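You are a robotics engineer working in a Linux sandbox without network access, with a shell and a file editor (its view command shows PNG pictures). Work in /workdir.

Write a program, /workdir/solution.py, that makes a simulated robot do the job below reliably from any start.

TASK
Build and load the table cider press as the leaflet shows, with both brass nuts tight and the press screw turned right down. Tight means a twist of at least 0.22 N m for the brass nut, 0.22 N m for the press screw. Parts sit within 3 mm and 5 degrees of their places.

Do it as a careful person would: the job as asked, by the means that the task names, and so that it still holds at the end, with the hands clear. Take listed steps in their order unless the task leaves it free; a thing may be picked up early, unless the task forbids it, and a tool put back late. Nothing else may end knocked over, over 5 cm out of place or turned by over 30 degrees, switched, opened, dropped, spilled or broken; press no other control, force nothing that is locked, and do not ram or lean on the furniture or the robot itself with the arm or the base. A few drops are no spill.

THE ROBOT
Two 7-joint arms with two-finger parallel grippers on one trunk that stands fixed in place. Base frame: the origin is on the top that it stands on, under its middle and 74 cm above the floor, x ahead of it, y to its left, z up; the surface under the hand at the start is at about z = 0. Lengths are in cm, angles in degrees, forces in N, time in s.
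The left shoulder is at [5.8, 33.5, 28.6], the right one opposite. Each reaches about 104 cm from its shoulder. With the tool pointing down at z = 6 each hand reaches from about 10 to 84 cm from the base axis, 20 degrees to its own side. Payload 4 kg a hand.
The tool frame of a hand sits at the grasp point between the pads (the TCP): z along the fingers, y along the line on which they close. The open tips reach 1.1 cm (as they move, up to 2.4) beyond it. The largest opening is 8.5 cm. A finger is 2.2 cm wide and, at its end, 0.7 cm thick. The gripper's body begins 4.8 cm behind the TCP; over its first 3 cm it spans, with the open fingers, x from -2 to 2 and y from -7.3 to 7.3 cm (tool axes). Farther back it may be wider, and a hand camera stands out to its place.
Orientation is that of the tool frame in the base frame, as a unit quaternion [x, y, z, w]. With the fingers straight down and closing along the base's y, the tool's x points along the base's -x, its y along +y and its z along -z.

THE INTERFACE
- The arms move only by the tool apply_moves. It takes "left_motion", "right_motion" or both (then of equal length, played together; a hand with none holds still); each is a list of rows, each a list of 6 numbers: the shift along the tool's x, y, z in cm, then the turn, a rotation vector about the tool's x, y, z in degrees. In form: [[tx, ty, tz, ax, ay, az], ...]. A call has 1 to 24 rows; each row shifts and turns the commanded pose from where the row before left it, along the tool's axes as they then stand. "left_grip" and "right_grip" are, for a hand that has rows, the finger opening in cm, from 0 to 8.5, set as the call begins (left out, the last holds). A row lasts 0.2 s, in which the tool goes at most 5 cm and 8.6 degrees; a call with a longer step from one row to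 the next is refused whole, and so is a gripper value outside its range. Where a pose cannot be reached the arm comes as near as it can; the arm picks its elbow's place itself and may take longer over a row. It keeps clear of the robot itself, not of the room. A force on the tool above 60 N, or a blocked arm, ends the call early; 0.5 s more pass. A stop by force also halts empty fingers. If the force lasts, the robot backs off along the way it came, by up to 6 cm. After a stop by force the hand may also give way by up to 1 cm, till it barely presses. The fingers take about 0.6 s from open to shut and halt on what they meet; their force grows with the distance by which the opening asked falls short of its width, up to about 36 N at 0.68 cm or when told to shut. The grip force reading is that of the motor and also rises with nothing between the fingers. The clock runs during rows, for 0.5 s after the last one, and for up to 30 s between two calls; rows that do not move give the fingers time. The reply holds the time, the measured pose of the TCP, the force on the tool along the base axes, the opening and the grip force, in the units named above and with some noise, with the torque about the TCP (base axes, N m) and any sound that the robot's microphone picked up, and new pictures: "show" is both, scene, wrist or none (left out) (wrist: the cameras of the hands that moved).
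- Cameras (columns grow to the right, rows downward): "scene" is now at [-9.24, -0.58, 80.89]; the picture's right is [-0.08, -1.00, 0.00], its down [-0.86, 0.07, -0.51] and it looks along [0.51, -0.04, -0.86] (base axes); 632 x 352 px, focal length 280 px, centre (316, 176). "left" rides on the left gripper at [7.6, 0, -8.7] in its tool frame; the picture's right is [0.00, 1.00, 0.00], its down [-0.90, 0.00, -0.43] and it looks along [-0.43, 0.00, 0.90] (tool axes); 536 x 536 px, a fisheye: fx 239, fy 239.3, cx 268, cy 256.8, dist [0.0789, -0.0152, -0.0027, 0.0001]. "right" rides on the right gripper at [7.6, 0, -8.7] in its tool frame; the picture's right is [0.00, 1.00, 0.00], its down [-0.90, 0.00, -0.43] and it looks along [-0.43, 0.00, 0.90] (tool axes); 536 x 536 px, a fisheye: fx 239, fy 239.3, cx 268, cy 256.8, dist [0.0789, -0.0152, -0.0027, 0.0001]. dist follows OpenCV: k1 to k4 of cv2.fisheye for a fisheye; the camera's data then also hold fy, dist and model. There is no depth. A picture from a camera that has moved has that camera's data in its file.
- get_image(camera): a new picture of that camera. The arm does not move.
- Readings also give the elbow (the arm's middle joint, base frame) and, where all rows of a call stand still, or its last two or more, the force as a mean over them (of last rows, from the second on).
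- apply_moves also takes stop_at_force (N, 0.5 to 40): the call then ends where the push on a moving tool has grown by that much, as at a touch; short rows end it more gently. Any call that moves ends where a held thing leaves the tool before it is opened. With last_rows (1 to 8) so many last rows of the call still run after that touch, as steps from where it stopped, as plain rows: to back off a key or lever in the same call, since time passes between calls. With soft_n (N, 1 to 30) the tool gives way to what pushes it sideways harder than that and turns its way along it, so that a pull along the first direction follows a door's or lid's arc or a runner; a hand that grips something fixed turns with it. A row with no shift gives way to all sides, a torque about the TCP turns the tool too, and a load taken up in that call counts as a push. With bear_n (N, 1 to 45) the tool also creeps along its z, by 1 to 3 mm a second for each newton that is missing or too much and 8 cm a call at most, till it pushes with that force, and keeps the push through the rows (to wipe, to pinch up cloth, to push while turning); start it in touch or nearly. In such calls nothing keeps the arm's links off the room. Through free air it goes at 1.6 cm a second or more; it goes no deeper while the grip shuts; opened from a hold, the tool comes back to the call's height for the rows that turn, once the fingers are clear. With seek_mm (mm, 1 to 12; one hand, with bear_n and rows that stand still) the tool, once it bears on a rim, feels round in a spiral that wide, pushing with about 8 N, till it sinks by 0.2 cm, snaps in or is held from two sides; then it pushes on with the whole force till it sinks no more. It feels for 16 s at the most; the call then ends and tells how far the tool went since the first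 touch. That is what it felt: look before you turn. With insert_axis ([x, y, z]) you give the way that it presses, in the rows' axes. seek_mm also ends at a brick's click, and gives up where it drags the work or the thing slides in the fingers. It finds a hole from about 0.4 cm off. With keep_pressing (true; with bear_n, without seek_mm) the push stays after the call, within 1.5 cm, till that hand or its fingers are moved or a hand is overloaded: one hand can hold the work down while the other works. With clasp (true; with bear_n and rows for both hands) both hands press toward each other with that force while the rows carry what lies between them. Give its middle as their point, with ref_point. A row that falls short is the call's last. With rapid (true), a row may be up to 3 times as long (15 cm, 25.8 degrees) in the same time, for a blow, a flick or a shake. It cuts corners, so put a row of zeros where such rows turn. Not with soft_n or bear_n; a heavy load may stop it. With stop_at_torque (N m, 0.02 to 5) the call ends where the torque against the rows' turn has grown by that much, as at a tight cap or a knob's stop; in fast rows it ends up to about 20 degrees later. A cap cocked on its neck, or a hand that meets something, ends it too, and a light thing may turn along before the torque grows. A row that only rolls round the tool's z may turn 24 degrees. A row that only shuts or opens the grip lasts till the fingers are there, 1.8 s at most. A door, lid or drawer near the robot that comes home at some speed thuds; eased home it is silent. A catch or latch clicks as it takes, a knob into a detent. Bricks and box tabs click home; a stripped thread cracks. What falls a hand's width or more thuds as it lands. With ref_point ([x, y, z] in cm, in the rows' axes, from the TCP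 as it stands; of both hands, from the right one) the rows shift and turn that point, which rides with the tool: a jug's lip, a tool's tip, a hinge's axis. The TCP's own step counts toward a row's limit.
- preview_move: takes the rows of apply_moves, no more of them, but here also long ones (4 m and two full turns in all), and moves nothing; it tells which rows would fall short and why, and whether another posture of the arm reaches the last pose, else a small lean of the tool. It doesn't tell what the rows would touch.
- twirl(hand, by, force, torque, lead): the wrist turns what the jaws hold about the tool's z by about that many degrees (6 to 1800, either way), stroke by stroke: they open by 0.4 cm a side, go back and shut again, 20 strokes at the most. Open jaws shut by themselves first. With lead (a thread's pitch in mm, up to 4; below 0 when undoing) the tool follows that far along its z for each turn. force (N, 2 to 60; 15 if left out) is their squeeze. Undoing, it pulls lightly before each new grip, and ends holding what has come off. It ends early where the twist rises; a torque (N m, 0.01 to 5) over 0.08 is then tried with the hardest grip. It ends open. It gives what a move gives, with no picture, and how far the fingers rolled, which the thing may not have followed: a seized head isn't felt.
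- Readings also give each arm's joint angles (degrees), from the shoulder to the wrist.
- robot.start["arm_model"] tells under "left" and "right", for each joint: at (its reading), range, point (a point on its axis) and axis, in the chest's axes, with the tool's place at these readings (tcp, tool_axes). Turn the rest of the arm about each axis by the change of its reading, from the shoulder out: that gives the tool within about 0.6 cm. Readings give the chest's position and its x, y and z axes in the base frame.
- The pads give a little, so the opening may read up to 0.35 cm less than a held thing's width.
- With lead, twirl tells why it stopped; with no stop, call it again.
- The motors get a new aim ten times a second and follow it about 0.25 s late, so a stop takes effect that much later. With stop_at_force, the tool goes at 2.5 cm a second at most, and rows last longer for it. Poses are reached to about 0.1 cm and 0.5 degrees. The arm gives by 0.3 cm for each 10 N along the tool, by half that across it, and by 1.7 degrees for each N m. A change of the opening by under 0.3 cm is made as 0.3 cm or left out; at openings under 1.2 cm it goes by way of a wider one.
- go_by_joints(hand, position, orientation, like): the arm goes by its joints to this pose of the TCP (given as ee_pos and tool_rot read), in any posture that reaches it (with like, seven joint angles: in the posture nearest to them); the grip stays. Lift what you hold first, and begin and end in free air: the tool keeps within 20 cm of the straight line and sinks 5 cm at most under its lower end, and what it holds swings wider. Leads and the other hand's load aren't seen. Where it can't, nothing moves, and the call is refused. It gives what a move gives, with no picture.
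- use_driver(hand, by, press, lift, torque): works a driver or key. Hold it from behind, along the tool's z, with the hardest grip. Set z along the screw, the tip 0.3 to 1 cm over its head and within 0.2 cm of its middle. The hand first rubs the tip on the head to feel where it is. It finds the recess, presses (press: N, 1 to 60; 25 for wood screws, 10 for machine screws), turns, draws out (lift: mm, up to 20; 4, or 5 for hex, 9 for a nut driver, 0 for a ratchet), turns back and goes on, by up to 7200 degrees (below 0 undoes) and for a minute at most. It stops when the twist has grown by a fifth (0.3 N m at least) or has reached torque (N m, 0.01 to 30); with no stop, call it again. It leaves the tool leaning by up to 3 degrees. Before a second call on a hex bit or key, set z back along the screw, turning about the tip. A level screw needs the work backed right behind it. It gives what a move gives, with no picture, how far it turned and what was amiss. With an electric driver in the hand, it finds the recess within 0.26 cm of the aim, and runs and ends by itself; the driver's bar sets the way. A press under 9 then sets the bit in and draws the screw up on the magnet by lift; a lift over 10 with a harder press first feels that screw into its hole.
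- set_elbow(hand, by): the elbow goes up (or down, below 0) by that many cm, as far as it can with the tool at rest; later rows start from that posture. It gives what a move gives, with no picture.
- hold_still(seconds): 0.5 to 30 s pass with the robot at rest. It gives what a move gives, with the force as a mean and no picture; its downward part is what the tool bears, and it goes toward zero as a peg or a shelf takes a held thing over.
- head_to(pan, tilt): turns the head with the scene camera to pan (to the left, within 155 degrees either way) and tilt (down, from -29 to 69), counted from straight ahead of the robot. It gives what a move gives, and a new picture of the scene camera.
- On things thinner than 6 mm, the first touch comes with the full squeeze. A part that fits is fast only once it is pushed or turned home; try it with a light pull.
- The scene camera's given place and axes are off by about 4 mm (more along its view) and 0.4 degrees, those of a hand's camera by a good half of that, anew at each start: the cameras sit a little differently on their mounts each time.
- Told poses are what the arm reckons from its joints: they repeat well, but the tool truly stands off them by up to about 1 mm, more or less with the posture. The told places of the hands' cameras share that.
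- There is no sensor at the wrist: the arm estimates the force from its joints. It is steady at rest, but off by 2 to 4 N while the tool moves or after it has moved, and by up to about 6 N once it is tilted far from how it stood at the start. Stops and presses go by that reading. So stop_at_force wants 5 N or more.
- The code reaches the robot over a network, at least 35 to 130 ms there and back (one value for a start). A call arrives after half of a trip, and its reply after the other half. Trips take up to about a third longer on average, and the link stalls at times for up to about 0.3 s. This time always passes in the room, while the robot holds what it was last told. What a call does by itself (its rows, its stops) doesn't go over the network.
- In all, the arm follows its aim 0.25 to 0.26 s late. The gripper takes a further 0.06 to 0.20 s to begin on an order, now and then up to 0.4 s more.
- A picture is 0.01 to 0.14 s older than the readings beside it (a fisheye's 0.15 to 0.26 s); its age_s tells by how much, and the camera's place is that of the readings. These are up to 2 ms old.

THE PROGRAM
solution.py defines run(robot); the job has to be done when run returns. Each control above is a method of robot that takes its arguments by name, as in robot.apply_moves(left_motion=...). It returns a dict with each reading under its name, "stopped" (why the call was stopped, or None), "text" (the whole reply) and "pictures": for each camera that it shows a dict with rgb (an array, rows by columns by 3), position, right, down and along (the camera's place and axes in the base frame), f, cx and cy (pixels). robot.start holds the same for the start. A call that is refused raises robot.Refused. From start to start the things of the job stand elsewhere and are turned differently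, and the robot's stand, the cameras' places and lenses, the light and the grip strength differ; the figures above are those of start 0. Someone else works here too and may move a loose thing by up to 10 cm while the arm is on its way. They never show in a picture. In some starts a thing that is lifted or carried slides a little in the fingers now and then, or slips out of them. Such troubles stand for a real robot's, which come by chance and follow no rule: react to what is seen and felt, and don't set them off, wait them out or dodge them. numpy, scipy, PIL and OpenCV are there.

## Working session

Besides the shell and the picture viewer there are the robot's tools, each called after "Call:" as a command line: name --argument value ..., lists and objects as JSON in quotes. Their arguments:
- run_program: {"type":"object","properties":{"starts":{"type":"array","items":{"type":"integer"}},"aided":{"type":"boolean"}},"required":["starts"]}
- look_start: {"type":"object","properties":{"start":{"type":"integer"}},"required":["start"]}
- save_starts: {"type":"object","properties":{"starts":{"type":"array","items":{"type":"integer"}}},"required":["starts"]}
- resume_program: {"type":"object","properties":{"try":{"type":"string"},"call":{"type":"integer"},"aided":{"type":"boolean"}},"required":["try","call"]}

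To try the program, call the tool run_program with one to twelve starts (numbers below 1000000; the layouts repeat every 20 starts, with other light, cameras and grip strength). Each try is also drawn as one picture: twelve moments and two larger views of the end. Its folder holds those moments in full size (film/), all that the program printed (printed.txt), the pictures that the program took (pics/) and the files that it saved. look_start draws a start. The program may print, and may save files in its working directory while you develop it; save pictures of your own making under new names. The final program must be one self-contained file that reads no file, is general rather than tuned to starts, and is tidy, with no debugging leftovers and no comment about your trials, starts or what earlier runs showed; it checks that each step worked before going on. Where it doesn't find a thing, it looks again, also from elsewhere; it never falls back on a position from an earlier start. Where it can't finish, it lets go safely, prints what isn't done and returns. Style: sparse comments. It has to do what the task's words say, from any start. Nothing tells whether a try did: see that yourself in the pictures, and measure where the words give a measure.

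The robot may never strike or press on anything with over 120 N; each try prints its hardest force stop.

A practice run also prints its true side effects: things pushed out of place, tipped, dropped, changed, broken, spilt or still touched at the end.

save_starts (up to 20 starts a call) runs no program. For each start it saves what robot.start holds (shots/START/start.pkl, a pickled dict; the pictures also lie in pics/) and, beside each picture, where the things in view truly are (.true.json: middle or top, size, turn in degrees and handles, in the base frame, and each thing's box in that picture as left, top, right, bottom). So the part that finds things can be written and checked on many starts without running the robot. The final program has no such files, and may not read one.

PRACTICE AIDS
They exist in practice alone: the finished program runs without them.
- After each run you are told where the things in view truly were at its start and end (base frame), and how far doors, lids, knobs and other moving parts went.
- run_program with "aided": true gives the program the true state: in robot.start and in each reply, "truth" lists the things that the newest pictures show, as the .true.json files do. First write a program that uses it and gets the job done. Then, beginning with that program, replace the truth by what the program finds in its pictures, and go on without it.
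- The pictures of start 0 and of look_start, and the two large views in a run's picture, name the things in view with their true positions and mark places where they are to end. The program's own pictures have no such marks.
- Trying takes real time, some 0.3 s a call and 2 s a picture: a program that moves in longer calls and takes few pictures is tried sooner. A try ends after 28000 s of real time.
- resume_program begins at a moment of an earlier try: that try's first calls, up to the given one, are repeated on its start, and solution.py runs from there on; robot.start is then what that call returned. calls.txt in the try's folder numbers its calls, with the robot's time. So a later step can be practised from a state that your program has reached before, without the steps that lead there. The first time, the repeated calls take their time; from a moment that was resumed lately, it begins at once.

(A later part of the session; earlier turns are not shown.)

```bash
cd /workdir && cat src/30_vision* src/40_world*
```

```text
# ---------------------------------------------------------------- pictures

TONES = {  # ranges of log(red / green), log(green / blue) and log(brightness)
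    'red': [(0.5, 3), (-0.3, 0.6), (3, 6)],
    'black': [(-0.15, 0.25), (-0.15, 0.25), (0, 4.5)],
    'wood': [(0.17, 0.6), (0.28, 0.8), (4, 5.4)],
    'pale': [(0, 0.31), (0.19, 0.6), (4.7, 6)],
    'teal': [(-0.3, -0.04), (-0.15, 0.2), (4.3, 5.5)],
    'brass': [(-0.02, 0.65), (0.65, 2), (3.3, 6)],
    'steel': [(-0.02, 0.28), (-0.1, 0.33), (3, 6)],
    'white': [(-0.03, 0.15), (-0.1, 0.15), (5, 6)],
}


def likeness(rgb, colour):
    r, g, b = np.moveaxis(np.log(rgb.clip(0) + 10), -1, 0)
    miss, glare = 0, (rgb[..., 1] - 235).clip(0) / 30
    for tone, (low, high), slack in zip((r - g, g - b, (r + g + b) / 3), TONES[colour], (0.035, 0.05 + glare, 0.2)):
        miss = miss + ((tone - tone.clip(low, high)) / slack) ** 2
    return np.exp(-miss / 2)


def edge_field(rgb, faint):
    """Edge strength from 0 to 1 as a complex number whose angle is twice that of the gradient."""
    light = cv2.blur(rgb.mean(-1), (5, 5)) + 40
    slope = (cv2.Scharr(rgb, -1, 1, 0) + 1j * cv2.Scharr(rgb, -1, 0, 1)) / (32 * light[..., None])
    return ((slope ** 2).sum(-1) / ((abs(slope) ** 2).sum(-1) + faint ** 2)).astype(np.complex64)


def sample(image, uv, how=cv2.INTER_LINEAR):
    flat = np.nan_to_num(uv).reshape(-1, 2).astype(np.float32)
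    grid = np.resize(flat, (len(flat) // 512 + 1, 512, 2))
    return cv2.remap(image, grid, None, how).reshape(-1, *image.shape[2:])[:len(flat)].reshape(
        uv.shape[:-1] + image.shape[2:])


class View:
    """A picture. For a hand's camera, mount is that hand's correction of the camera's place, shared by its views."""

    def __init__(self, picture, mount=None, tool=None, opening=0):
        u, _, v = np.linalg.svd(np.column_stack([picture[k] for k in ('right', 'down', 'along')]))
        self.told = pose(picture['position'], Rotation.from_matrix(u @ v).as_rotvec(degrees=True))
        self.mount = np.zeros(6) if mount is None else mount
        self.focal = picture['f'] + 1j * picture.get('fy', picture['f'])
        self.centre, self.bulge = picture['cx'] + 1j * picture['cy'], picture.get('dist')
        self.rgb = cv2.GaussianBlur(np.asarray(picture['rgb'], np.float32), (0, 0), 0.6)
        self.field = edge_field(cv2.GaussianBlur(self.rgb, (0, 0), 0.7), 0.03).view(np.float32).reshape(
            *self.rgb.shape[:2], 2)
        clear = np.ones(self.rgb.shape[:2], np.uint8)
        if tool is not None:
            middle = round(picture['cx']), round(picture['cy'])
            clear = cv2.circle(0 * clear, middle, round(1.14 * picture['f']), 1, -1)
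            for corners in finger_outlines(opening):
                cv2.fillConvexPoly(clear, cv2.convexHull(self.project(carry(tool, corners)).astype(np.int32)), 0)
        self.clear = cv2.erode(clear, np.ones((7, 7), np.uint8), borderValue=0)
        self.strange = np.ones_like(clear)

    @property
    def frame(self):
        return self.told @ pose(self.mount[:3], self.mount[3:])

    def project(self, points):
        frame = self.frame
        x, y, z = np.moveaxis((points - at(frame)) @ frame[:3, :3], -1, 0)
        scale = 1 / np.maximum(z, 1e-3)
        if self.bulge is not None:
            out = np.hypot(x, y) + 1e-9
            angle = np.arctan2(out, z)
            scale = angle * np.polyval([*self.bulge[::-1], 1], angle * angle) / out
        return np.stack([x * scale * self.focal.real + self.centre.real,
                         y * scale * self.focal.imag + self.centre.imag], -1)

    def shows(self, uv):
        return sample(self.clear, uv, cv2.INTER_NEAREST) > 0

    def trace(self, shape, T):
        """Edge points of a shape at one pose or many, their pixels, their normals there, and which are in view."""
        points, directions, facing = shape.seen_from(carry(inverse(T), at(self.frame)[None])[..., 0, :])
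        uv = self.project(carry(T, points))
        along = self.project(carry(T, points + 0.02 * directions)) - uv
        return points, uv, unit(along[..., ::-1] * [1, -1]), facing & self.shows(uv)

    def open_edges(self, thing, solids):
        points, uv, normals, seen = self.trace(thing.shape, thing.T)
        seen[seen] = ~solids.hides(carry(thing.T, points[seen]), at(self.frame))
        return points[seen], uv[seen], normals[seen], seen

    def explain(self, things):
        """Strikes out the edges that known things account for."""
        solids = Solids(things)
        self.strange[:] = 1
        for thing in things:
            if isinstance(thing.shape, Shape):
                points, uv, normals, _ = self.open_edges(thing, solids)
                half = 0.5 * thing.shape.gap * self.focal.real / length(carry(thing.T, points) - at(self.frame))
                along = normals[:, ::-1] * [1, -1] * half[:, None]
                cv2.polylines(self.strange, np.int32(np.stack([uv - along, uv + along], 1).round()), False, 0, 2)

    def stain(self, colour, things):
        """Where the picture has a colour; little of it counts on known things that have it too."""
        tint = likeness(self.rgb, colour).astype(np.float32)
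        cover = np.ones_like(tint)
        for thing in things:
            if isinstance(thing.shape, Shape) and colour in thing.shape.colours:
                corners = carry(thing.T, thing.shape.patches[thing.shape.colours == colour, 0])
                outline = cv2.convexHull(self.project(corners).clip(-5000, 5000).astype(np.int32))
                cv2.fillConvexPoly(cover, outline, 0.2)
        return tint * cv2.erode(cover, np.ones((5, 5)))

    def merit(self, shape, T, opened):
        _, uv, normals, seen = self.trace(shape, T)
        field = sample(self.field, uv).view(np.complex64)[..., 0]
        return ((field * (normals @ [1, -1j]) ** 2).real * (seen & opened)).sum(-1)

    def tints(self, thing, solids):
        """How well the thing's open upper faces have their colours."""
        points, normals = carry(thing.T, thing.shape.patches[:, 0]), thing.shape.patches[:, 1] @ thing.T[:3, :3].T
        uv, eye = self.project(points), at(self.frame)
        facing = ((unit(eye - points) * normals).sum(-1) > 0.3) & (normals[:, 2] > 0.5)
        seen = facing & self.shows(uv) & ~solids.hides(points, eye)
        rgb, colours = sample(self.rgb, uv[seen]), thing.shape.colours[seen]
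        return [likeness(rgb[colours == colour], colour) for colour in set(colours)]

    def nearest_edges(self, uv, normals, reach):
        """Offset in pixels along each normal to the best edge within reach, and that edge's strength from 0 to 1."""
        steps = np.arange(-reach - 1.5, reach + 1.6, 0.5)
        line = uv[:, None] + steps[:, None] * normals[:, None]
        sides = [sample(self.rgb, line + k * normals[:, None, ::-1] * [1, -1], cv2.INTER_CUBIC) for k in (-1, 0, 1)]
        profile = sum(sides) / 3
        slope = length(profile[:, 2:] - profile[:, :-2])
        askew = length(sides[2] - sides[0])[:, 2:-2] / 2
        peak = (slope[:, 1:-1] >= slope[:, 2:]) & (slope[:, 1:-1] > slope[:, :-2]) & (slope[:, 1:-1] > 1.5 * askew)
        merit = peak * np.sqrt(slope[:, 1:-1]) * np.exp(-0.5 * (steps[2:-2] / reach) ** 2)
        i, j = np.arange(len(uv)), merit.argmax(1)
        a, b, c = slope[i, j], slope[i, j + 1], slope[i, j + 2]
        contrast = (b / (profile[i, j + 2].mean(-1) + 40)) ** 2 * peak[i, j]
        return steps[j + 2] + (0.25 * (a - c) / np.minimum(a - 2 * b + c, -1e-6)).clip(-0.5, 0.5), \
            contrast / (contrast + 0.045 ** 2)


def about(T, pivot, x):
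    """A pose changed by shifts and turns in a pivot's frame."""
    return pivot @ pose(x[..., :3], x[..., 3:]) @ inverse(pivot) @ T


def climb(merit, T, pivot, spread, tries):
    """The best pose by some merit, among random shifts and turns within a spread that narrows."""
    random, best = np.random.default_rng(1), np.zeros((1, 6))
    for share, count in ((1, tries), (0.3, tries // 2), (0.1, tries // 4)):
        x = np.vstack([best, best[np.arange(count) % len(best)] + random.uniform(-share, share, (count, 6)) * spread])
        best = x[np.argsort(-merit(about(T, pivot, x)))[:8]]
    return about(T, pivot, best[0])


def search(thing, views, others, spread, pivot=None, tries=1000, riders=()):
    """Moves the thing to where its edges, and those of the others that ride on it, lie best."""
    solids, back = Solids(others + [thing]), inverse(thing.T)
    shown = [(view, part.shape, back @ part.T, view.open_edges(part, solids)[3])
             for view in views for part in (thing, *riders)]
    thing.T = climb(lambda T: sum(view.merit(shape, T @ local, opened) for view, shape, local, opened in shown),
                    thing.T, pose(thing.middle) if pivot is None else pivot, spread, tries)


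def fit(thing, views, others, spread, pivot=None, reaches=(3, 2, 1.5, 1), calibrate=False, riders=()):
    """Draws the thing's edges onto those in the pictures; spread tells how far it may be from where it is now.
    With calibrate, the mount of the views is corrected too."""
    pivot = pose(thing.middle) if pivot is None else pivot
    start, x = thing.T, np.r_[np.zeros(6), views[0].mount]
    stiffness = 1 / np.r_[np.maximum(spread, 1e-4), [0.25 if calibrate else 1e-4] * 6] ** 2
    for reach in reaches:
        solids = Solids(others + [thing])
        slopes, offsets, weights = [], [], []
        for view, part in itertools.product(views, (thing, *riders)):
            points, uv, normals, _ = view.open_edges(part, solids)
            points = carry(part.T, points)
            offset, strength = view.nearest_edges(uv, normals, reach)
            pull = np.stack([((view.project(points + 0.01 * e) - uv) * normals).sum(-1) for e in np.eye(3)], -1) / 0.01
            slopes.append(np.hstack([sign * slope @ T[:3, :3] for sign, T in ((1, pivot), (-1, view.frame))
                                     for slope in (pull, np.radians(np.cross(points - at(T), pull)))]))
            offsets.append(offset)
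            weights.append(strength)
        J, offset, strength = np.vstack(slopes), np.concatenate(offsets), np.concatenate(weights)
        known = x * np.repeat([1, calibrate], 6)
        step = np.zeros(12)
        for tolerance in (1.5, 0.7, 0.4, 0.3):
            weight = strength / (1 + ((offset - J @ step) / (tolerance * reach)) ** 2) ** 2
            step = np.linalg.solve(J.T * weight @ J + np.diag(stiffness), J.T * weight @ offset - stiffness * known)
        x += step
        thing.T = about(start, pivot, x[:6])
        if calibrate:
            views[0].mount[:] = x[6:]


def proof(thing, views, others, new=False):
    """How well the pictures bear out the thing, from 0 to 1, or None if they show too little of it.
    Edges of all directions have to be there, and for a new thing known edges count for less."""
    solids = Solids(others + [thing])
    scores, counts, tints = [], [], [[0.5]]
    for view in views:
        _, uv, normals, _ = view.open_edges(thing, solids)
        offset, strength = view.nearest_edges(uv, normals, 1.5)
        one, other = [sample(view.rgb, uv + (offset[:, None] + side) * normals) for side in (-2.5, 2.5)]
        step = (length(one - other) / ((one + other).mean(-1) / 2 + 40)) ** 2
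        found = np.sqrt(strength) * step / (step + 0.1 ** 2) * np.exp(-(offset / 1.2) ** 4)
        if new:
            found *= 0.4 + 0.6 * sample(view.strange, uv + offset[:, None] * normals, cv2.INTER_NEAREST)
        weights = (normals @ heading(np.arange(0, 180, 15))[:, :2].T) ** 6
        mean = found.sum() / (len(found) + 1)
        scores.append(np.sqrt(mean * ((found @ weights + 2 * mean) / (weights.sum(0) + 2)).min()))
        counts.append(len(found))
        tints += view.tints(thing, solids)
    if sum(counts) < 0.09 * len(thing.shape.edges) * (len(views) if new else 1):
        return None
    return np.average(scores, weights=counts) * np.interp(np.concatenate(tints).mean(), [0, 0.5], [0.3, 1])


def best_views(views, place, count=5):
    shown = [view for view in views if view.shows(view.project(place[None]))[0]]
    return sorted(shown, key=lambda view: length((at(view.frame) - place) * [1.5, 1.5, 1]))[:count]


class Map:
    """The pictures laid over one another on a level plane, where things at that height come out sharp."""

    def __init__(self, views, height, scale, colours, region):
        self.corner, self.scale = np.r_[region[0] - region[1], height], scale
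        count = int(2 * region[1] * scale)
        coarse = (np.arange(count // 4) * 4 + 1.5) / scale
        points = self.corner + np.stack(np.broadcast_arrays(coarse, coarse[:, None], 0), -1)
        size = (count // 4 * 4,) * 2
        self.field, self.tints, total = 0, dict.fromkeys(colours, 0), 1e-3
        for view in views:
            ray = points - at(view.frame)
            uv = view.project(points).astype(np.float32)
            weight = view.shows(uv) * (30 / length(ray)) ** 2 * unit(ray)[..., 2].clip(max=0) ** 4
            weight = cv2.resize(cv2.erode(weight.astype(np.float32), np.ones((3, 3))), size)
            soft = cv2.GaussianBlur(view.rgb, (0, 0), max(0.1, view.focal.real / abs(ray[0, 0, 2]) / scale / 2.5))
            rgb, strange = [cv2.remap(image, cv2.resize(uv, size), None, cv2.INTER_LINEAR)
                            for image in (soft, view.strange)]
            self.field = self.field + weight * strange * edge_field(rgb, 0.04)
            for colour in colours:
                self.tints[colour] = self.tints[colour] + weight * likeness(rgb, colour)
            total = total + weight
        total += 0.03
        self.field = self.field / total
        self.tints = {colour: (tint / total).astype(np.float32) for colour, tint in self.tints.items()}

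    def place(self, pixels):
        return self.corner + np.insert(np.asarray(pixels, float), 2, 0, -1) / self.scale

    def spread(self, image, points, weights):
        """The weighted sum of the image at these offsets from each pixel."""
        cells = np.round(points[:, :2] * self.scale).astype(int)
        edge = abs(cells).max()
        kernel = np.zeros((2 * edge + 1,) * 2, np.float32)
        np.add.at(kernel, (cells[:, 1] + edge, cells[:, 0] + edge), weights)
        return cv2.filter2D(image, -1, kernel, borderType=cv2.BORDER_CONSTANT)


def likely_poses(shape, rest, floor, views, region):
    """Poses of a shape that rests in a given way on a floor, by matching its look from above."""
    hull = carry(rest, shape.hull)
    rest = moved(rest, [*-(hull.min(0) + hull.max(0))[:2] / 2, floor - hull[:, 2].min()])
    alone, eye = Solids([Thing(shape, rest)]), 500 * UP
    points, directions, seen = shape.seen_from(carry(inverse(rest), eye[None])[0])
    points, directions = carry(rest, points), directions @ rest[:3, :3].T
    seen &= ~alone.hides(points, eye) & (abs(directions[:, 2]) < 0.7)
    height = np.median(points[seen, 2])
    seen &= abs(points[:, 2] - height) < 2.5
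    points, normals = points[seen], unit(directions[seen, :2]) @ [-1j, 1]
< truncated lines 272-273 >
    patches, colours = patches[up], shape.colours[up]
    size = length(points[:, :2]).max()
    scale = np.clip(20 / size, 1, 5)
    plan = Map(views, height, scale, set(colours), region)
    field = cv2.GaussianBlur(np.stack([plan.field.real, plan.field.imag], -1), (0, 0), 0.7)
    period = 360 / shape.turns if shape.turns else 1
    if lean(rest) > 1:
        period = 180 if shape is STAVE else 360
    yaws = np.linspace(0, period, int(np.radians(period) * size * scale / 2) + 1, endpoint=False)
    scores = []
    for yaw in yaws:
        wanted = (normals * np.exp(1j * np.radians(yaw))) ** 2 / len(normals)
        outline = carry(spin(yaw), points)
        edges = plan.spread(field[..., 0], outline, wanted.real) + plan.spread(field[..., 1], outline, wanted.imag)
        tint = sum(plan.spread(plan.tints[c], carry(spin(yaw), patches[colours == c]), 1 / (colours == c).sum())
                   for c in plan.tints) / len(plan.tints)
        scores.append(edges * (0.4 + tint))
    best, which = np.max(scores, 0), np.argmax(scores, 0)
    peaks = np.argwhere((best == cv2.dilate(best, np.ones((7, 7)))) & (best > 0.1))
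    peaks = peaks[np.argsort(-best[tuple(peaks.T)])[:60]]
    return [level(plan.place(p[::-1]) * FLAT, yaws[which[tuple(p)]]) @ rest for p in peaks]


def stray_poses(shape, views, things, region):
    """Poses in which a shape, however it lies, covers patches of its colours that known things leave unexplained."""
    stains = {(view, colour): view.stain(colour, things) for view in views for colour in set(shape.colours)}
    solids, main, under = Solids(things, bulk=True), shape.colours[0], shape.patches[:, 0] - 0.15 * shape.patches[:, 1]
    cores = {colour: under[shape.colours == colour] for colour in set(shape.colours)}
    cores = {colour: points[::len(points) // 40 + 1] for colour, points in cores.items()}

    def cover(points, colour, views):
        found, total = 0, 0.3
        for view in views:
            uv = view.project(points)
            weight = view.shows(uv) * (30 / length(points - at(view.frame))) ** 2
            found, total = found + weight * sample(stains[view, colour], uv), total + weight
        return found / total

    def merit(T, views):
        inside = (solids.distance(carry(T, cores[main][::2])) < -0.1).mean(-1)
        return sum(cover(carry(T, points), colour, views).mean(-1) * (1 + (colour == main))
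                   for colour, points in cores.items()) - 2 * inside

    steps = np.arange(-region[1], region[1])
    cells = np.stack(np.meshgrid(region[0][0] + steps, region[0][1] + steps, np.arange(0.5, 12), indexing='ij'), -1)
    volume = cover(cells, main, views).astype(np.float32)
    volume = cv2.blur(volume, (2, 2)) - cv2.blur(volume, (13, 13))
    for _ in range(6):
        seed = cells[np.unravel_index(volume.argmax(), volume.shape)]
        volume[length(cells - seed) < shape.size + 2] = -1
        near, T = best_views(views, seed), pose(seed - cores[main].mean(0))
        for spread in ([shape.size / 3] * 3 + [180] * 3, [0.7] * 3 + [20] * 3):
            T = climb(lambda T: merit(T, near), T, pose(carry(T, cores[main]).mean(0)), spread, 1000)
        yield T


# ---------------------------------------------------------------- what stands where

TABLE = Obstacle([Block(400, 400, -10, 0)])
MAST = Obstacle([Drum(4.8, 0, 5), Drum(3.1, 5, 10), Block(16, 5, 9.7, 12), Drum(1.7, 12, 80)])
COLUMN = Obstacle([Drum(4.6, 0, 22), Drum(6, 22, 36)], bulk=[Drum(5.6, 0, 22), Drum(6.8, 22, 36)])
WORKSPACE = np.array([48, -2]), 58
SURE, LIKELY = 0.47, 0.3
trust = operator.attrgetter('trust')


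def floors_for(shape):
    return [STICK_TOP] * (shape is WASHER) + [MAT_TOP] + [0] * (shape in PARTS)


class World:
    def __init__(self, shoulders):
        self.things = [Thing(TABLE, pose()), Thing(MAST, pose())] + [Thing(COLUMN, pose(p * FLAT)) for p in shoulders]
        self.misses, self.leaflet = [], np.zeros((1, 2), np.float32)

    def all(self, shape):
        return [thing for thing in self.things if thing.shape is shape]

    def loose(self, shape):
        return [thing for thing in self.all(shape) if not thing.on]

    def seated(self, shape):
        return [thing for thing in self.all(shape) if isinstance(thing.on, Thing)]

    def missing(self, shapes):
        return [shape for shape in shapes if sum(thing.trust >= SURE for thing in self.all(shape)) < shape.count]

    def without(self, *things):
        return [thing for thing in self.things if thing not in things]

    def floor(self, points):
        """The height of the mat or the table under the points."""
        on_mat = [(abs(carry(inverse(mat.T), points)) < MAT.hull.max(0))[..., :2].all(-1) for mat in self.all(MAT)]
        return MAT_TOP * on_mat[0] if on_mat else np.full(points.shape[:-1], MAT_TOP)

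    def floors_under(self, thing):
        floors = set(self.floor(thing.hull))
        return list(floors) + [STICK_TOP] * (thing.shape is WASHER and MAT_TOP in floors)

    def taken(self, thing, least=0):
        """Whether much of the thing lies inside others that are trusted at least so much."""
        core = carry(thing.T, thing.shape.patches[:, 0] - 0.12 * thing.shape.patches[:, 1])
        others = [other for other in self.without(thing) if other.shape not in (TABLE, MAT) and other.trust >= least]
        return (Solids(others, bulk=True).distance(core) < 0.1).mean() > 0.4

    def credit(self, thing):
        """A find counts for less far from the mat, in the leaflet's drawings and where the hand found nothing."""
        misses = sum(shape is thing.shape and length(place - thing.middle) < 2 for shape, place in self.misses)
        away = Solids(self.all(MAT), bulk=True).distance(thing.middle * FLAT, 40) if self.all(MAT) else 0
        drawn = cv2.pointPolygonTest(self.leaflet, thing.middle[:2].tolist(), False) > 0
        return 0.85 ** misses * np.interp(away, [12, 40], [1, 0.6]) * (not drawn)

    def laid(self, thing):
        """The thing set flat on the nearest floor."""
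        up, middle = thing.T[2, :3], pose(thing.shape.middle)
        i = abs(up).argmax()
        T = turned(thing.T @ middle, swing(axis(thing.T, i) * np.sign(up[i]), UP)) @ inverse(middle)
        rise = np.array(self.floors_under(thing)) - carry(T, thing.shape.hull)[:, 2].min()
        return Thing(thing.shape, raised(T, rise[abs(rise).argmin()]), flat=True)

    def refit(self, thing, views, reaches=(3, 2, 1.5, 1)):
        """Corrects a known pose. Tells how well the views bear it out, or None if they hide the thing."""
        views, others = best_views(views, thing.middle), self.without(thing)
        if not views:
            return None
        fit(thing, views, others, [0.3, 0.3, 0, 0, 0, 4] if thing.flat else [0.1, 0.1, 0.04, 0.7, 0.7, 2],
            reaches=reaches)
        return proof(thing, views, others)

    def track(self, thing, views, spread):
        """Looks for a known thing within a spread of its pose. Tells how well the views bear it out there."""
        others = [other for other in self.without(thing) if other.on is not thing]
        search(thing, views[:3], others, spread, thing.T, 1500)
        fit(thing, views, self.without(thing), np.multiply(spread, 0.3), thing.T)
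        return proof(thing, views, self.without(thing)) or 0

    def locate(self, thing, views, askew=False):
        """Corrects a rough pose, that may be far askew. Tells how well the views bear it out."""
        views, new = best_views(views, thing.middle), thing not in self.things
        others = [other for other in self.without(thing) if other.trust >= SURE]
        thing.flat, thing.trust = False, 0
        if not views:
            return 0
        if askew or thing.shape is RING:
            yaw = 180 / thing.shape.turns if thing.shape.turns > 4 else 6
            spread = [0.4, 0.4, 0.4 * askew, 11 * askew, 11 * askew, yaw]
            search(thing, views[:3], others, spread, thing.T @ pose(thing.shape.middle), 1000 if askew else 200)
        fit(thing, views, others, [0.3, 0.3, 0.2, 2, 2, 8], reaches=(4, 3, 2, 1.5, 1))
        thing.trust, flat = proof(thing, views, others, new) or 0, self.laid(thing)
        thing.T = raised(thing.T, max(0, self.floor(thing.hull).min() - thing.hull[:, 2].min()))
        if thing.shape in FIXTURES or length(flat.hull - thing.hull).max() < 0.9:
            fit(flat, views, others, [0.3, 0.3, 0, 0, 0, 4])
            score = proof(flat, views, others, new) or 0
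            if thing.shape in FIXTURES or score > thing.trust - 0.05:
                thing.T, thing.flat, thing.trust = flat.T, True, score
        thing.trust *= self.credit(thing)
        return thing.trust

    def find(self, shape, views, region):
        """Adds those things of a shape that are missing and that the views show. Doubtful ones stand in for
        missing ones until those are found."""
        doubtful = []
        for rest, floor in itertools.product(shape.rests, floors_for(shape)):
            while self.missing([shape]) and self.scan(shape, rest, floor, views, region, doubtful):
                pass
        tries = 4 * (shape in PARTS)
        for thing in sorted(doubtful, key=trust)[::-1] * bool(self.missing([shape])):
            if tries and not self.taken(thing):
                tries, other = tries - 1, Thing(shape, thing.T)
                if self.locate(other, views, askew=True) > thing.trust + 0.03:
                    thing = other
            if thing.trust > LIKELY and not self.taken(thing):
                self.things.append(thing)
        if shape in PARTS and self.missing([shape]):
            self.find_strays(shape, views, region)
        keep = shape.count + bool(self.missing([shape]))
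        self.things = self.without(*sorted(self.all(shape), key=trust)[:-keep])
        if shape is WASHER:
            self.add_stick()

    def find_strays(self, shape, views, region):
        sure = [thing for thing in self.things if thing.trust >= SURE]
        for view in views:
            view.explain(sure)
        for T in stray_poses(shape, views, sure, region):
            thing = Thing(shape, T, trust=0)
            if self.locate(thing, views, askew=True) > LIKELY and not self.taken(thing, thing.trust):
                self.add(thing)
            if not self.missing([shape]):
                break

    def add(self, thing):
        self.things.append(thing)
        self.things = [other for other in self.things if other.trust >= min(SURE, thing.trust) or not self.taken(other)]

    def strike(self, thing):
        self.things.remove(thing)
        self.misses.append((thing.shape, thing.middle))

    def add_stick(self):
        for a, b in itertools.combinations([w.middle for w in self.loose(WASHER) if w.middle[2] > STICK_TOP], 2):
            if abs(length(b - a) - 6) < 1 and not self.all(STICK):
                self.things.append(Thing(STICK, level((a + b) / 2 * FLAT, bearing(b - a))))

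    def review(self, views, region):
        """Brings what stands in a region up to date."""
        gone = []
        for thing in [thing for shape in FIXTURES + PARTS for thing in self.loose(shape)]:
            if (abs(thing.middle[:2] - region[0]) < region[1]).all():
                score = self.refit(thing, views)
                if thing.shape is BASE and score is not None and score < SURE:
                    score = self.track(thing, best_views(views, thing.middle), [1.5, 1.5, 0, 0, 0, 8])
                if score is not None and score < min(LIKELY, 0.7 * thing.trust):
                    gone.append(thing)
        base, = self.all(BASE)
        self.things = self.without(*gone)
        if base in gone:
            self.follow_base(base, views, region)
        for shape in self.missing(FIXTURES[1:] + PARTS):
            if shape in PARTS or any(thing.shape is shape for thing in gone):
                self.find(shape, views, region)

    def follow_base(self, base, views, region):
        """Finds the base where it has gone to, with all that is built on it."""
        alone = World([])
        alone.things += self.all(MAT)
        alone.find(BASE, views, region)
        for found in sorted(alone.all(BASE), key=trust)[-1:]:
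            base.T = found.T @ spin(180 * (axis(found.T, 0) @ axis(base.T, 0) < 0))
        self.things.append(base)

    def scan(self, shape, rest, floor, views, region, doubtful):
        """Tries the likeliest places of one way to rest. Tells whether that gave a sure find."""
        sure = [thing for thing in self.things if thing.trust >= SURE]
        for view in views:
            view.explain(sure)
        failures, found = 0, False
        for T in likely_poses(shape, rest, floor, views, region):
            thing = Thing(shape, T, trust=0)
            if failures > 3 or not self.missing([shape]):
                break
            if floor in self.floors_under(thing) and self.credit(thing) and not self.taken(thing, SURE):
                if self.locate(thing, views) < SURE:
                    doubtful.append(thing)
                    failures += 1
                elif not self.taken(thing, SURE):
                    self.add(thing)
                    found = True
        return found

    def find_mat(self, views, region):
        plan = Map(views, MAT_TOP, 2, ['teal'], region)
        inside = mesh(*[np.arange(-half, half, 0.5) for half in MAT.hull.max(0)[:2]], [0])
        cover = np.array([plan.spread(plan.tints['teal'], carry(spin(yaw), inside), 1) for yaw in range(180)])
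        yaw, row, column = np.unravel_index(cover.argmax(), cover.shape)
        mat = Thing(MAT, level(plan.place([column, row]) * FLAT, yaw), flat=True)
        fit(mat, views, self.without(*self.all(MAT)), [0.5, 0.5, 0, 0, 0, 1], reaches=(6, 4, 3, 2))
        self.things = self.without(*self.all(MAT)) + [mat]

    def fence_leaflet(self, views, region):
        """Puts walls round the large white sheet, as it shows on the table."""
        plan = Map(views, 0, 2, ['white'], region)
        pixels = np.argwhere(plan.tints['white'] > 0.4)
        pixels = pixels[Solids(self.without(*self.all(TABLE)), bulk=True).distance(plan.place(pixels[:, ::-1])) > 2]
        mask = np.zeros(plan.field.shape, np.uint8)
        mask[tuple(pixels.T)] = 1
        for how, size in (cv2.MORPH_OPEN, 2), (cv2.MORPH_CLOSE, 9), (cv2.MORPH_OPEN, 9):
            mask = cv2.morphologyEx(mask, how, np.ones((size, size)))
        outlines = cv2.findContours(mask, cv2.RETR_EXTERNAL, cv2.CHAIN_APPROX_SIMPLE)[0]
        for outline in sorted(outlines, key=cv2.contourArea)[-1:]:
            corners = plan.place(cv2.approxPolyDP(cv2.convexHull(outline), 2, True)[:, 0])
            self.leaflet = corners[:, :2].astype(np.float32)
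            for a, b in zip(corners, np.roll(corners, 1, 0)):
                wall = Obstacle([Block(0.1, 0.1, -1, 0)], bulk=[Block(length(b - a), 1, 0, 26)])
                self.things.append(Thing(wall, level((a + b) / 2, bearing(b - a))))
```

```bash
cd /workdir && cat src/50_arm* src/60_plan*
```

```text
# ---------------------------------------------------------------- arms

STILL = np.zeros(6)
TOUCH = 6.5
CAMERA = np.array([7.6, 0, -8.7])


class Arm:
    """One arm with its hand. T is the tool's measured pose, and every move is reckoned from it."""

    def __init__(self, robot, side):
        self.robot, self.side, self.reading = robot, side, robot.start
        self.mount, self.load, self.width = np.zeros(6), None, 0
        model = robot.start['arm_model'][side]
        points = np.vstack([model['point'], model['tcp']]) + robot.start['chest position']
        axes, links = np.array(model['axis']), np.diff(points[[1, 3, 5, 7]], axis=0)
        self.shoulder = np.r_[points[0, :2], points[1, 2]]
        self.upper, self.fore, self.hand = length(links)
        self.sense = np.sign(axes[6] @ links[2])
        self.park = self.upright(self.shoulder + [24, 20 * np.sign(self.shoulder[1]), 9], 0)

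    @property
    def T(self):
        turn = Rotation.from_quat(self.reading[self.side + '_tool_rot']).as_rotvec(degrees=True)
        return pose(self.reading[self.side + '_ee_pos'], turn)

    @property
    def opening(self):
        return self.reading[self.side + '_opening']

    @property
    def roll(self):
        return self.sense * self.reading[self.side + '_joint angles'][6]

    @property
    def holding(self):
        return self.load is not None and self.opening > self.width - 0.55

    def posture(self, T):
        """Joint angles with the elbow on top, and how far (cm) the pose lies inside the arm's reach."""
        z = axis(T, 2)
        span = at(T) - self.hand * z - self.shoulder
        far, out = length(span), heading(bearing(span))
        reach = np.clip(far, self.upper - self.fore + 0.1, self.upper + self.fore - 0.1)
        bend = np.arccos((reach ** 2 - self.upper ** 2 - self.fore ** 2) / (2 * self.upper * self.fore))
        rise = np.radians(angle_between(span, UP)) - np.arcsin(self.fore * np.sin(bend) / reach)
        fore = np.sin(rise + bend)[..., None] * out + np.cos(rise + bend)[..., None] * UP
        hinge, wrist = np.cross(UP, out), unit(np.cross(fore, z))

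        def round_about(a, b, c):
            return np.degrees(np.arctan2((np.cross(a, b) * c).sum(-1), (a * b).sum(-1)))

        q = np.stack([bearing(span), np.degrees(rise), 0 * far, np.degrees(bend), round_about(hinge, wrist, fore),
                      angle_between(fore, z), round_about(-wrist, axis(T, 1), z)], -1)
        by_mast = self.shoulder + out * np.clip(-out @ self.shoulder, 0, length(span * FLAT))[..., None]
        room = np.min([far - 25.5, self.upper + self.fore - 1.2 - far, length(span * FLAT) - 12,
                       (112 - q[..., 5]) / 4, (q[..., 5] - 10) / 4, (135 - abs(q[..., 4])) / 4,
                       (112 - abs(q[..., 0])) / 4, length(by_mast * FLAT) - 9.5], 0)
        return q, room

    def effort(self, T, rise=0):
        """What it costs to work at these poses and so far above them, and the last joint's angle there."""
        (q, room), (higher, room_above) = self.posture(T), self.posture(raised(T, rise))
        room, roll = np.minimum(room, room_above), np.maximum(abs(q[..., 6]), abs(higher[..., 6]))
        tilt = 180 - lean(T)
        cost = 0.04 * tilt + 0.3 * (4 - room).clip(0) + 0.03 * (roll - 125).clip(0)
        return np.where((room > 0) & (roll < 155) & (tilt < 56), cost, np.inf), q[..., 6]

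    def upright(self, place, roll):
        """The tool pointing down at a place, with the last joint at an angle."""
        return down(place, self.posture(down(place, 0))[0][6] - roll)

    def inward(self, T):
        """The level direction in which the wrist comes to the middle of its reach."""
        span = (at(T) - self.hand * axis(T, 2) - self.shoulder) * FLAT
        return unit(span) * np.sign(42 - length(span))[..., None]

    def sweep(self, places, goal):
        """Poses along a line of places; the tool turns between the second and the last but one of them, the
        way round that keeps the last joint off its stops."""
        start = self.T
        leans = [swing(-UP, axis(T, 2)) for T in (start, goal)]
        yaws = [bearing(axis(turned(T, -s), 0)) for T, s in zip((start, goal), leans)]
        q0, q1 = self.posture(start)[0], self.posture(goal)[0]
        q0[6] = self.roll + wrap(q0[6] - self.roll)
        expected = (q1 - q0)[0] - (q1 - q0)[6]
        yaw = expected + wrap(yaws[1] - yaws[0] - expected)
        places = np.array(places)
        gaps = length(np.diff(places, axis=0))
        share = np.r_[0, gaps[1:-1] + 1e-3, 0]
        share /= share.sum()
        cost = np.maximum(gaps, share * (abs(yaw) + length(leans[1] - leans[0])) / 4) + 1e-6
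        knots = np.r_[0, np.cumsum(cost)]
        s = np.unique(np.r_[np.linspace(0, knots[-1], int(knots[-1] / 1.5) + 2), knots])
        part = np.interp(s, knots, np.r_[0, np.cumsum(share)])
        line = np.stack([np.interp(s, knots, c) for c in places.T], -1)
        path = turned(down(line, yaws[0] + part * yaw), leans[0] + part[:, None] * (leans[1] - leans[0]))
        rolls = np.unwrap(np.r_[q0[6], self.posture(path)[0][:, 6]], period=360)[1:]
        limit = max(160, abs(rolls[0]))
        return path @ spin(rolls.clip(-limit, limit) - rolls)

    def call(self, control, **options):
        self.reading = getattr(self.robot, control)(**options)
        if self.load and not self.holding:
            raise Trouble(f'the {self.load.shape.name} slipped out', self.load.middle)
        return self.reading['stopped']

    def send(self, rows, grip=None, **options):
        options[self.side + '_motion'] = np.array(rows, float).tolist()
        if grip is not None:
            options[self.side + '_grip'] = float(np.clip(grip, 0, 8.5))
        return self.call('apply_moves', **options)

    def follow(self, path, step, grip=None, **options):
        """Runs along the poses for as long as the arm keeps to them, slower at the ends and round corners.
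        Tells why, if it was stopped on the way."""
        steps = inverse(path[:-1]) @ path[1:]
        turns, shifts = turn_of(steps), length(at(steps))
        spans = np.maximum(shifts / step, length(turns) / 8.2) + 1e-9
        knots = np.r_[0, np.cumsum(spans)]
        if step > 1:
            ways, kept = np.diff(at(path), axis=0), shifts > 0.01
            bends = knots[1:][kept][:-1][angle_between(ways[kept][:-1], ways[kept][1:]) > 30]
            away = abs(knots[1:] - spans / 2 - np.r_[0, bends, knots[-1]][:, None]).min(0)
            knots = np.r_[0, np.cumsum(spans / np.minimum(0.3 + 0.6 * away, 1))]
        s = np.linspace(0, knots[-1], int(knots[-1]) + 2)
        i = np.minimum(np.searchsorted(knots, s, 'right') - 1, len(steps) - 1)
        part = ((s - knots[i]) / (knots[i + 1] - knots[i]))[:, None]
        poses = path[i] @ pose(at(steps)[i] * part, turns[i] * part)
        steps = inverse(poses[:-1]) @ poses[1:]
        rows = np.hstack([at(steps), turn_of(steps)])
        for done in range(0, len(rows), 24):
            if done and self.off(poses[done]) > 1.5:
                break
            stopped = self.send(rows[done:done + 24], grip, **options)
            if stopped:
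                return stopped
        return None

    def line(self, goal, step=3, **options):
        return self.follow(between(self.T, goal), step, **options)

    def feel(self, goal, step):
        """Goes to the goal unless something is in the way; a stop counts once it comes twice at one place."""
        for _ in range(4):
            before = at(self.T)
            if not self.line(goal, step, stop_at_force=TOUCH):
                return True
            if length(at(self.T) - before) < 0.12 or length(at(self.T) - at(goal)) < 0.3:
                break
            step = min(step, 0.2)
        return False

    def off(self, goal):
        error = inverse(goal) @ self.T
        return max(length(at(error)), length(turn_of(error)) / 5)

    def grip(self, opening):
        self.send([STILL], opening)

    def look(self):
        self.send([STILL] * 2, show='wrist')
        return View(self.reading['pictures'][self.side], self.mount, self.T, self.opening)

    def mind_elbow(self):
        q = self.posture(self.T)[0]
        wanted = self.shoulder + self.upper * axis(spin(q[0]) @ pitch(q[1]), 2)
        if length(wanted - self.reading[self.side + '_elbow']) > 7:
            self.call('set_elbow', hand=self.side, by=20)

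    def spheres(self, opening):
        """The hand and what it holds."""
        hand = hand_spheres(opening, min(opening, self.opening))
        if not self.load:
            return hand
        return np.vstack([hand, np.insert(carry(self.load.local, self.load.shape.hull), 3, 0, 1)])


# ---------------------------------------------------------------- planning

PITCHES = np.array([0, 12, -12, 24, -24, 36, -36, 45, -45, 52, -52])
RISES = np.array([0, 0.2, 0.4, 0.6, 0.8, 1.1, 1.6, 2.3, 3.2, 4.3, 5.5, 7, 9, 11, 13])
HOVER = 5
IDLE_ARM = Obstacle([Drum(9, -3, 50)])
Plan = collections.namedtuple('Plan', 'cost arm grasp seat')
Stroke = collections.namedtuple('Stroke', 'cost arm thing start end')


class Seat(Thing):
    """A pose that a part is to take, in the press or on a free spot."""

    def __init__(self, shape, T, on=None, entry=0, drop=0.2, cost=0):
        super().__init__(shape, T, on=on)
        self.entry, self.drop, self.cost = entry, drop, cost
        self.above = 11.5 if shape is STAVE and on else entry + 3.5


class Grasp:
    """A thing's pose in the tool frame, and the width between the jaws."""

    def __init__(self, thing, hold, width, cost=0):
        self.thing, self.hold, self.width, self.cost = thing, hold, width, cost

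    def tool(self, T=None):
        return (self.thing.T if T is None else T) @ inverse(self.hold)


def tightness(gaps, radii):
    cost = 0.3 * (1 - gaps / (0.8 + 0.5 * radii)).clip(0) ** 2
    return np.where(gaps > 0.1 * radii, cost, np.inf).sum(-1)


class Planner:
    def __init__(self, world, arms):
        self.world, self.arms = world, arms
        self.unseen, self.failed = [Thing(Obstacle([Block(400, 400, 0, 26)]), pose())], []

    def obstacles(self, arm, *but):
        idle = [Thing(IDLE_ARM, pose(at(other.park))) for other in self.arms if other is not arm]
        return Solids(self.world.without(arm.load, *but) + idle + self.unseen, bulk=True)

    def seats(self, step):
        """The places of a step that are still open, in every turn that the part may have. The staves next to
        the posts come first, as the fingers have room there only while the neighbours are missing."""
        anchor, base = self.world.all(step.on)[0], self.world.all(BASE)[0]
        filled = [thing.middle for thing in self.world.seated(step.shape)]
        seats = [Seat(step.shape, T @ turn, anchor, step.entry, step.drop)
                 for T in step.places for turn in alike(step.shape, step.turns)]
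        seats = [seat for seat in seats if all(length(seat.middle - place) > 2.5 for place in filled)]
        return [seat for seat in seats if abs((seat.middle - at(base.T)) @ axis(base.T, 1)) < 2] or seats

    def spots(self, thing, stood):
        """Roomy places on the mat where a thing can be set down: best upright, else lying or as it is held."""
        shape, mat = thing.shape, self.world.all(MAT)[0]
        places = carry(mat.T, mesh(range(-42, 43, 3), range(-12, 13, 3), [MAT_TOP]))
        others = Solids(self.world.without(thing, mat, *self.world.all(TABLE)), bulk=True)
        room = others.distance(places + UP / 2, 25) - shape.size
        costs = np.where(room > 1, 0.4 * (8 - room).clip(0) + 0.02 * length(places - thing.middle), np.inf)
        ways = [(rest @ T, lean(rest) / 7, 0.2) for rest in shape.rests[shape is SCREW:]
                for T in alike(shape, shape.turns if 45 < lean(rest) < 135 else 1)]
        ways += [(down((0, 0, 0), 0) @ thing.local, 40, 2.3)] * isinstance(thing.on, Arm)
        seats = [Seat(shape, stood, entry=4, drop=1.1)] * bool(shape is SCREW and lean(stood) < 45)
        for _ in range(6):
            best = costs.argmin()
            for (T, cost, drop), yaw in itertools.product(ways, range(0, 360, 30)):
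                hull = carry(spin(yaw) @ T, shape.hull)
                foot = (hull.min(0) + hull.max(0)) / 2 * FLAT + hull.min(0) * UP
                seats.append(Seat(shape, moved(spin(yaw) @ T, places[best] - foot), drop=drop, cost=cost + costs[best]))
            costs[length(places - places[best]) < 7] = np.inf
        return seats

    def grasps(self, thing):
        """Ways to take a thing. Staves that lie come before those that stand, as they need more room in the ring."""
        later = 8 * (thing.shape is STAVE and abs(thing.T[2, 2]) > 0.7)
        for point, angle, width, bite, cost in thing.shape.grips:
            site, across = carry(thing.T, point[None])[0], thing.T[:3, :3] @ heading(angle)
            for y in [across, -across] * bool(abs(across[2]) < 0.65):
                frame, z, tip = pose(site), unit(y * y[2] - UP), finger_tip(width)
                frame[:3, :3] = np.column_stack([np.cross(y, z), y, z])
                tools = frame @ pitch(PITCHES) @ pose((bite - tip) * UP)
                corners = carry(tools, mesh((-1.15, 1.15), (-width / 2 - 1.2, width / 2 + 1.2), [tip]))
                lifts = (self.world.floor(corners) + 0.13 - corners[..., 2]).max(-1).clip(0)
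                for tool in raised(tools, lifts)[corners[..., 2].min(-1) + lifts < site[2] - 0.15]:
                    hold = inverse(tool) @ thing.T
                    unseen = carry(hold, thing.shape.middle[None])[0, 0] < -1.5
                    tried = sum(length(at(T) - at(tool)) < 1 and length(turn_of(inverse(T) @ tool)) < 20
                                for T in self.failed)
                    yield Grasp(thing, hold, width, cost + 3 * abs(y[2]) + 1.5 * unseen + 3 * tried + later)

    def jaws(self, grasp, T, around, drop=0, slack=0):
        """The cost, the opening and the height at which the hand best comes to or leaves a thing at a pose."""
        line, itself = raised(grasp.tool(T), RISES), Solids([Thing(grasp.thing.shape, T)], bulk=True)
        shut = around.gaps(line, hand_spheres(grasp.width, grasp.width))
        choices = [(np.inf, grasp.width + 0.9, 0)]
        for gap, cost in (1.8, 0), (0.9, 0.6):
            hand = hand_spheres(grasp.width + gap, grasp.width)
            if itself.gaps(line, hand).min() > 0 and choices[-1][0] > cost:
                gaps = np.minimum.accumulate(np.minimum(shut, around.gaps(line, hand))[::-1])[::-1]
                costs = (cost + tightness(gaps + slack, hand[:, 3]) + 1.5 * RISES)[RISES <= drop]
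                choices.append((costs.min(), grasp.width + gap, RISES[costs.argmin()]))
        return min(choices)

    def best(self, grasps, seats, arms, working):
        """The cheapest way to bring one of the things to one of the seats, or None."""
        if not grasps or not seats:
            return None
        holds = np.array([inverse(grasp.hold) for grasp in grasps])
        starts, ends = np.array([grasp.thing.T for grasp in grasps]) @ holds, np.array([seat.T for seat in seats])
        i, j = np.nonzero(axis(holds, 2) @ ends[:, 2, :3].T < -0.55)
        basic = np.array([grasp.cost + 6 * (grasp.thing.trust < SURE) for grasp in grasps])[i] + \
            np.array([seat.cost for seat in seats])[j]
        costs = []
        for arm in arms:
            (taking, roll), (leaving, last) = arm.effort(starts, HOVER), arm.effort(ends[j] @ holds[i], seats[0].above)
            taking = np.zeros(1) if arm.load else taking + 0.003 * abs(roll - arm.roll)
            costs.append(basic + taking[i] + leaving + 0.003 * abs(last - roll[i]) + (arm is not working))
        around = functools.lru_cache(None)(self.obstacles)

        @functools.lru_cache(None)
        def take(arm, grasp):
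            return 0 if arm.load else self.jaws(grasp, grasp.thing.T, around(arm, grasp.thing))[0]

        best, costs = Plan(np.inf, None, None, None), np.array(costs)
        for a, k in zip(*np.unravel_index(np.argsort(costs, None), costs.shape)):
            cost, arm, grasp, seat = costs[a, k], arms[a], grasps[i[k]], seats[j[k]]
            if cost >= best.cost - 0.3:
                break
            cost += take(arm, grasp)
            if cost < best.cost - 0.3:
                cost += self.jaws(grasp, seat.T, around(arm, grasp.thing), seat.drop)[0]
                if cost < best.cost:
                    best = Plan(cost, arm, grasp, seat)
        return best if best.arm else None

    def fetch(self, step, things, arms, working):
        """A plan that seats one of the things or, failing that, sets one down where it is easier to take."""
        plan = self.best([grasp for thing in things for grasp in self.grasps(thing)], self.seats(step), arms, working)
        if plan and plan.grasp.thing.trust >= SURE:
            return plan
        detours = [self.detour(step, thing, arms, working) for thing in things if thing.trust >= SURE or not plan]
        return min(filter(None, detours), key=first, default=plan)

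    def detour(self, step, thing, arms, working):
        """A plan that sets the thing down, on a spot from which it can be seated or else set down more upright."""
        grasps, stood, plans = list(self.grasps(thing)), thing.T, []
        spots, next_spots = self.spots(thing, stood), self.spots(thing, stood)
        while len(plans) < 10 and (plan := self.best(grasps, spots, arms, working)):
            thing.T = plan.seat.T
            there = list(self.grasps(thing))
            onward = (self.best(there, self.seats(step), self.arms, plan.arm)
                      or self.best(there, next_spots, self.arms, plan.arm))
            thing.T = stood
            if onward and onward.seat.on:
                return plan
            plans.append(plan._replace(cost=plan.cost + 20 + (onward.cost if onward else 50)))
            for spot in spots:
                if abs(np.diag(inverse(spot.T) @ plan.seat.T)).min() > 0.7:
                    spot.cost += 20 if length(spot.middle - plan.seat.middle) < 2 else 1
        return min(plans, key=first, default=None)

    def shove(self, step, thing):
        """A stroke of the shut fingers that pushes a thing to where it can be taken, or None."""
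        stood, hull, middle, hand, strokes = thing.T, thing.hull, thing.middle, hand_spheres(0, 0), []
        others = Solids(self.world.without(thing), bulk=True)
        table = np.vstack([hull, self.world.all(MAT)[0].hull, *[arm.shoulder for arm in self.arms]])
        table = cv2.convexHull(np.float32(table[:, :2]))
        yaw, tilt = mesh(range(0, 360, 30), PITCHES[:7]).T
        tools = down((0, 0, 0), yaw) @ pitch(tilt) @ pose(-finger_tip(0) * UP)
        tools = raised(tools, 0.15 + 1.15 * np.sin(np.radians(abs(tilt))))
        for way, far in itertools.product(heading(np.arange(0, 360, 15)), (4, 8)):
            line = np.outer(range(far + 1), way)
            gaps = others.distance(hull + line[:, None]).min(-1)
            off_table = cv2.pointPolygonTest(table, (middle + line[-1])[:2].tolist(), False) < 0
            if off_table or gaps.min() < min(gaps[0], 0) - 0.2:
                continue
            behind = ((middle - hull) @ way)[abs((hull - middle) @ np.cross(UP, way)) < 1.5].max() + 2
            line = middle * FLAT + np.outer(np.arange(far + 2) - behind, way)
            line[:, 2] = self.world.floor(line[:, None] + 1.4 * heading(np.arange(8) * 45)).max()
            thing.T = moved(stood, far * way)
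            onward = line[0, 2] < middle[2] and self.detour(step, thing, self.arms, None)
            thing.T = stood
            for arm in self.arms * bool(onward):
                costs = arm.effort(moved(tools, line[[0, -1], None]), HOVER)[0].sum(0)
                around, itself = self.obstacles(arm, thing), Solids([thing], bulk=True)
                for i in np.argsort(costs)[:np.isfinite(costs).sum()]:
                    start, end = moved(tools[i], line[[0, -1]])
                    path = np.vstack([raised(start, RISES), between(start, end), raised(end, RISES)])
                    cost = tightness(around.gaps(path, hand).min(0), hand[:, 3]) + costs[i] + onward.cost
                    if np.isfinite(cost) and itself.gaps(raised(start, RISES), hand).min() > 0.2:
                        strokes.append(Stroke(cost, arm, thing, start, end))
                        break
        return min(strokes, key=first, default=None)

    def vantage(self, arm, poses, costs):
        """The cheapest of the poses that is free and in reach, and its cost."""
        effort, roll = arm.effort(poses)
        costs, around = costs + effort + 0.004 * abs(roll - arm.roll), self.obstacles(arm)
        for i in np.argsort(costs)[:np.isfinite(costs).sum()]:
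            if around.gaps(poses[i], arm.spheres(8.5)).min() > 2:
                return poses[i], costs[i]
        return None, np.inf

    def outlook(self, arm, place, height):
        """A pose from which the hand's camera looks down on a place."""
        yaw, tilt, back, rise = mesh(range(0, 360, 30), (0, 15, 30), (0, 6, 12, 18, 26, 34), (0, 5, 10, 16)).T
        eyes = place * FLAT + np.outer(height + rise, UP) + np.outer(back, arm.inward(down(place, 0)))
        poses = down(eyes, yaw) @ pitch(tilt) @ pose(-CAMERA)
        return self.vantage(arm, poses, 0.15 * (back + rise) + 0.04 * angle_between(place - eyes, axis(poses, 2)))

    def peek(self, arm, grasp):
        """A pose on the way down to a grasp that clears all loose things and gives a view of the thing."""
        tool, place = grasp.tool(), grasp.thing.middle
        rise, back, pull = mesh((4, 7, 10, 14, 19, 25), (7, 3, 0, -4), (0, 6, 12)).T
        shifts = np.outer(rise, UP) - np.outer(back, unit(axis(tool, 0) * FLAT)) + np.outer(pull, arm.inward(tool))
        poses = moved(tool, shifts + HOVER * UP)
        aside = angle_between(place - at(poses @ pose(CAMERA)), axis(tool, 2))
        costs = np.where(aside < 33, 0.1 * (rise + pull - back) + 0.5 * (15.5 - at(poses)[:, 2]).clip(0), np.inf)
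        return min(self.vantage(arm, poses, costs - 100), self.outlook(arm, place, 28), key=operator.itemgetter(1))[0]

    def route(self, arm, goal, opening):
        """Up, across and down again, as low as keeps clear of everything; the way is bent where it has to be."""
        ends, spheres, around = np.array([arm.T, goal]), arm.spheres(opening), self.obstacles(arm)
        hang = (at(ends)[:, 2:] - carry(ends, spheres[:, :3])[..., 2] + spheres[:, 3]).max()
        near = np.minimum(around.gaps(ends, spheres).min(-1) - 0.2, 0.05)
        across = np.diff(at(ends), axis=0)[0] * FLAT

        def corners(height, bow):
            tops = []
            for end in ends:
                top = raised(end, max(height + hang, at(ends)[:, 2].max() * (height == 0), at(end)[2]) - at(end)[2])
                pulled = moved(top, np.outer(range(0, 30, 2), arm.inward(top)))
                tops.append(at(pulled[np.argmax(arm.posture(pulled)[1] > min(0.3, arm.posture(end)[1] - 0.01))]))
            return np.array([tops[0], (tops[0] + tops[1]) / 2 + bow * unit(np.cross(UP, across)), tops[1]])

        def judged(places):
            path = arm.sweep([at(ends[0]), *places, at(goal)], goal)
            away = length((at(path) - at(ends)[:, None]) * FLAT)
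            turn = length(turn_of(inverse(ends)[:, None] @ path))
            margin = np.minimum((near[:, None] + 0.4 * away + 0.04 * turn).min(0), 2)
            spare = np.minimum(arm.posture(path)[1] + 0.7 - min(0, arm.posture(ends[0])[1]),
                               around.gaps(path, spheres).min(-1) - margin)
            return spare.min() + 0.02 * spare.clip(max=0).sum(), places, path

        heights = [0] * bool(length(across) < 13) + [13.5, 17, 20.5, 24, 29, 34]
        ways = sorted(mesh(heights, (0, 10, -10, 20, -20)).tolist(), key=lambda way: way[0] + 0.6 * abs(way[1]))
        best, random = (-np.inf, None, None), np.random.default_rng(0)
        for way in ways + [None] * 200:
            places = corners(*way) if way else best[1] + random.normal(0, 3, (3, 3)) * (random.random((3, 1)) < 0.6)
            best = max(best, judged(places), key=first)
            if best[0] >= 0:
                break
        if best[0] < -1.5:
            raise Trouble('no free way for the hand')
        return best[2]
```

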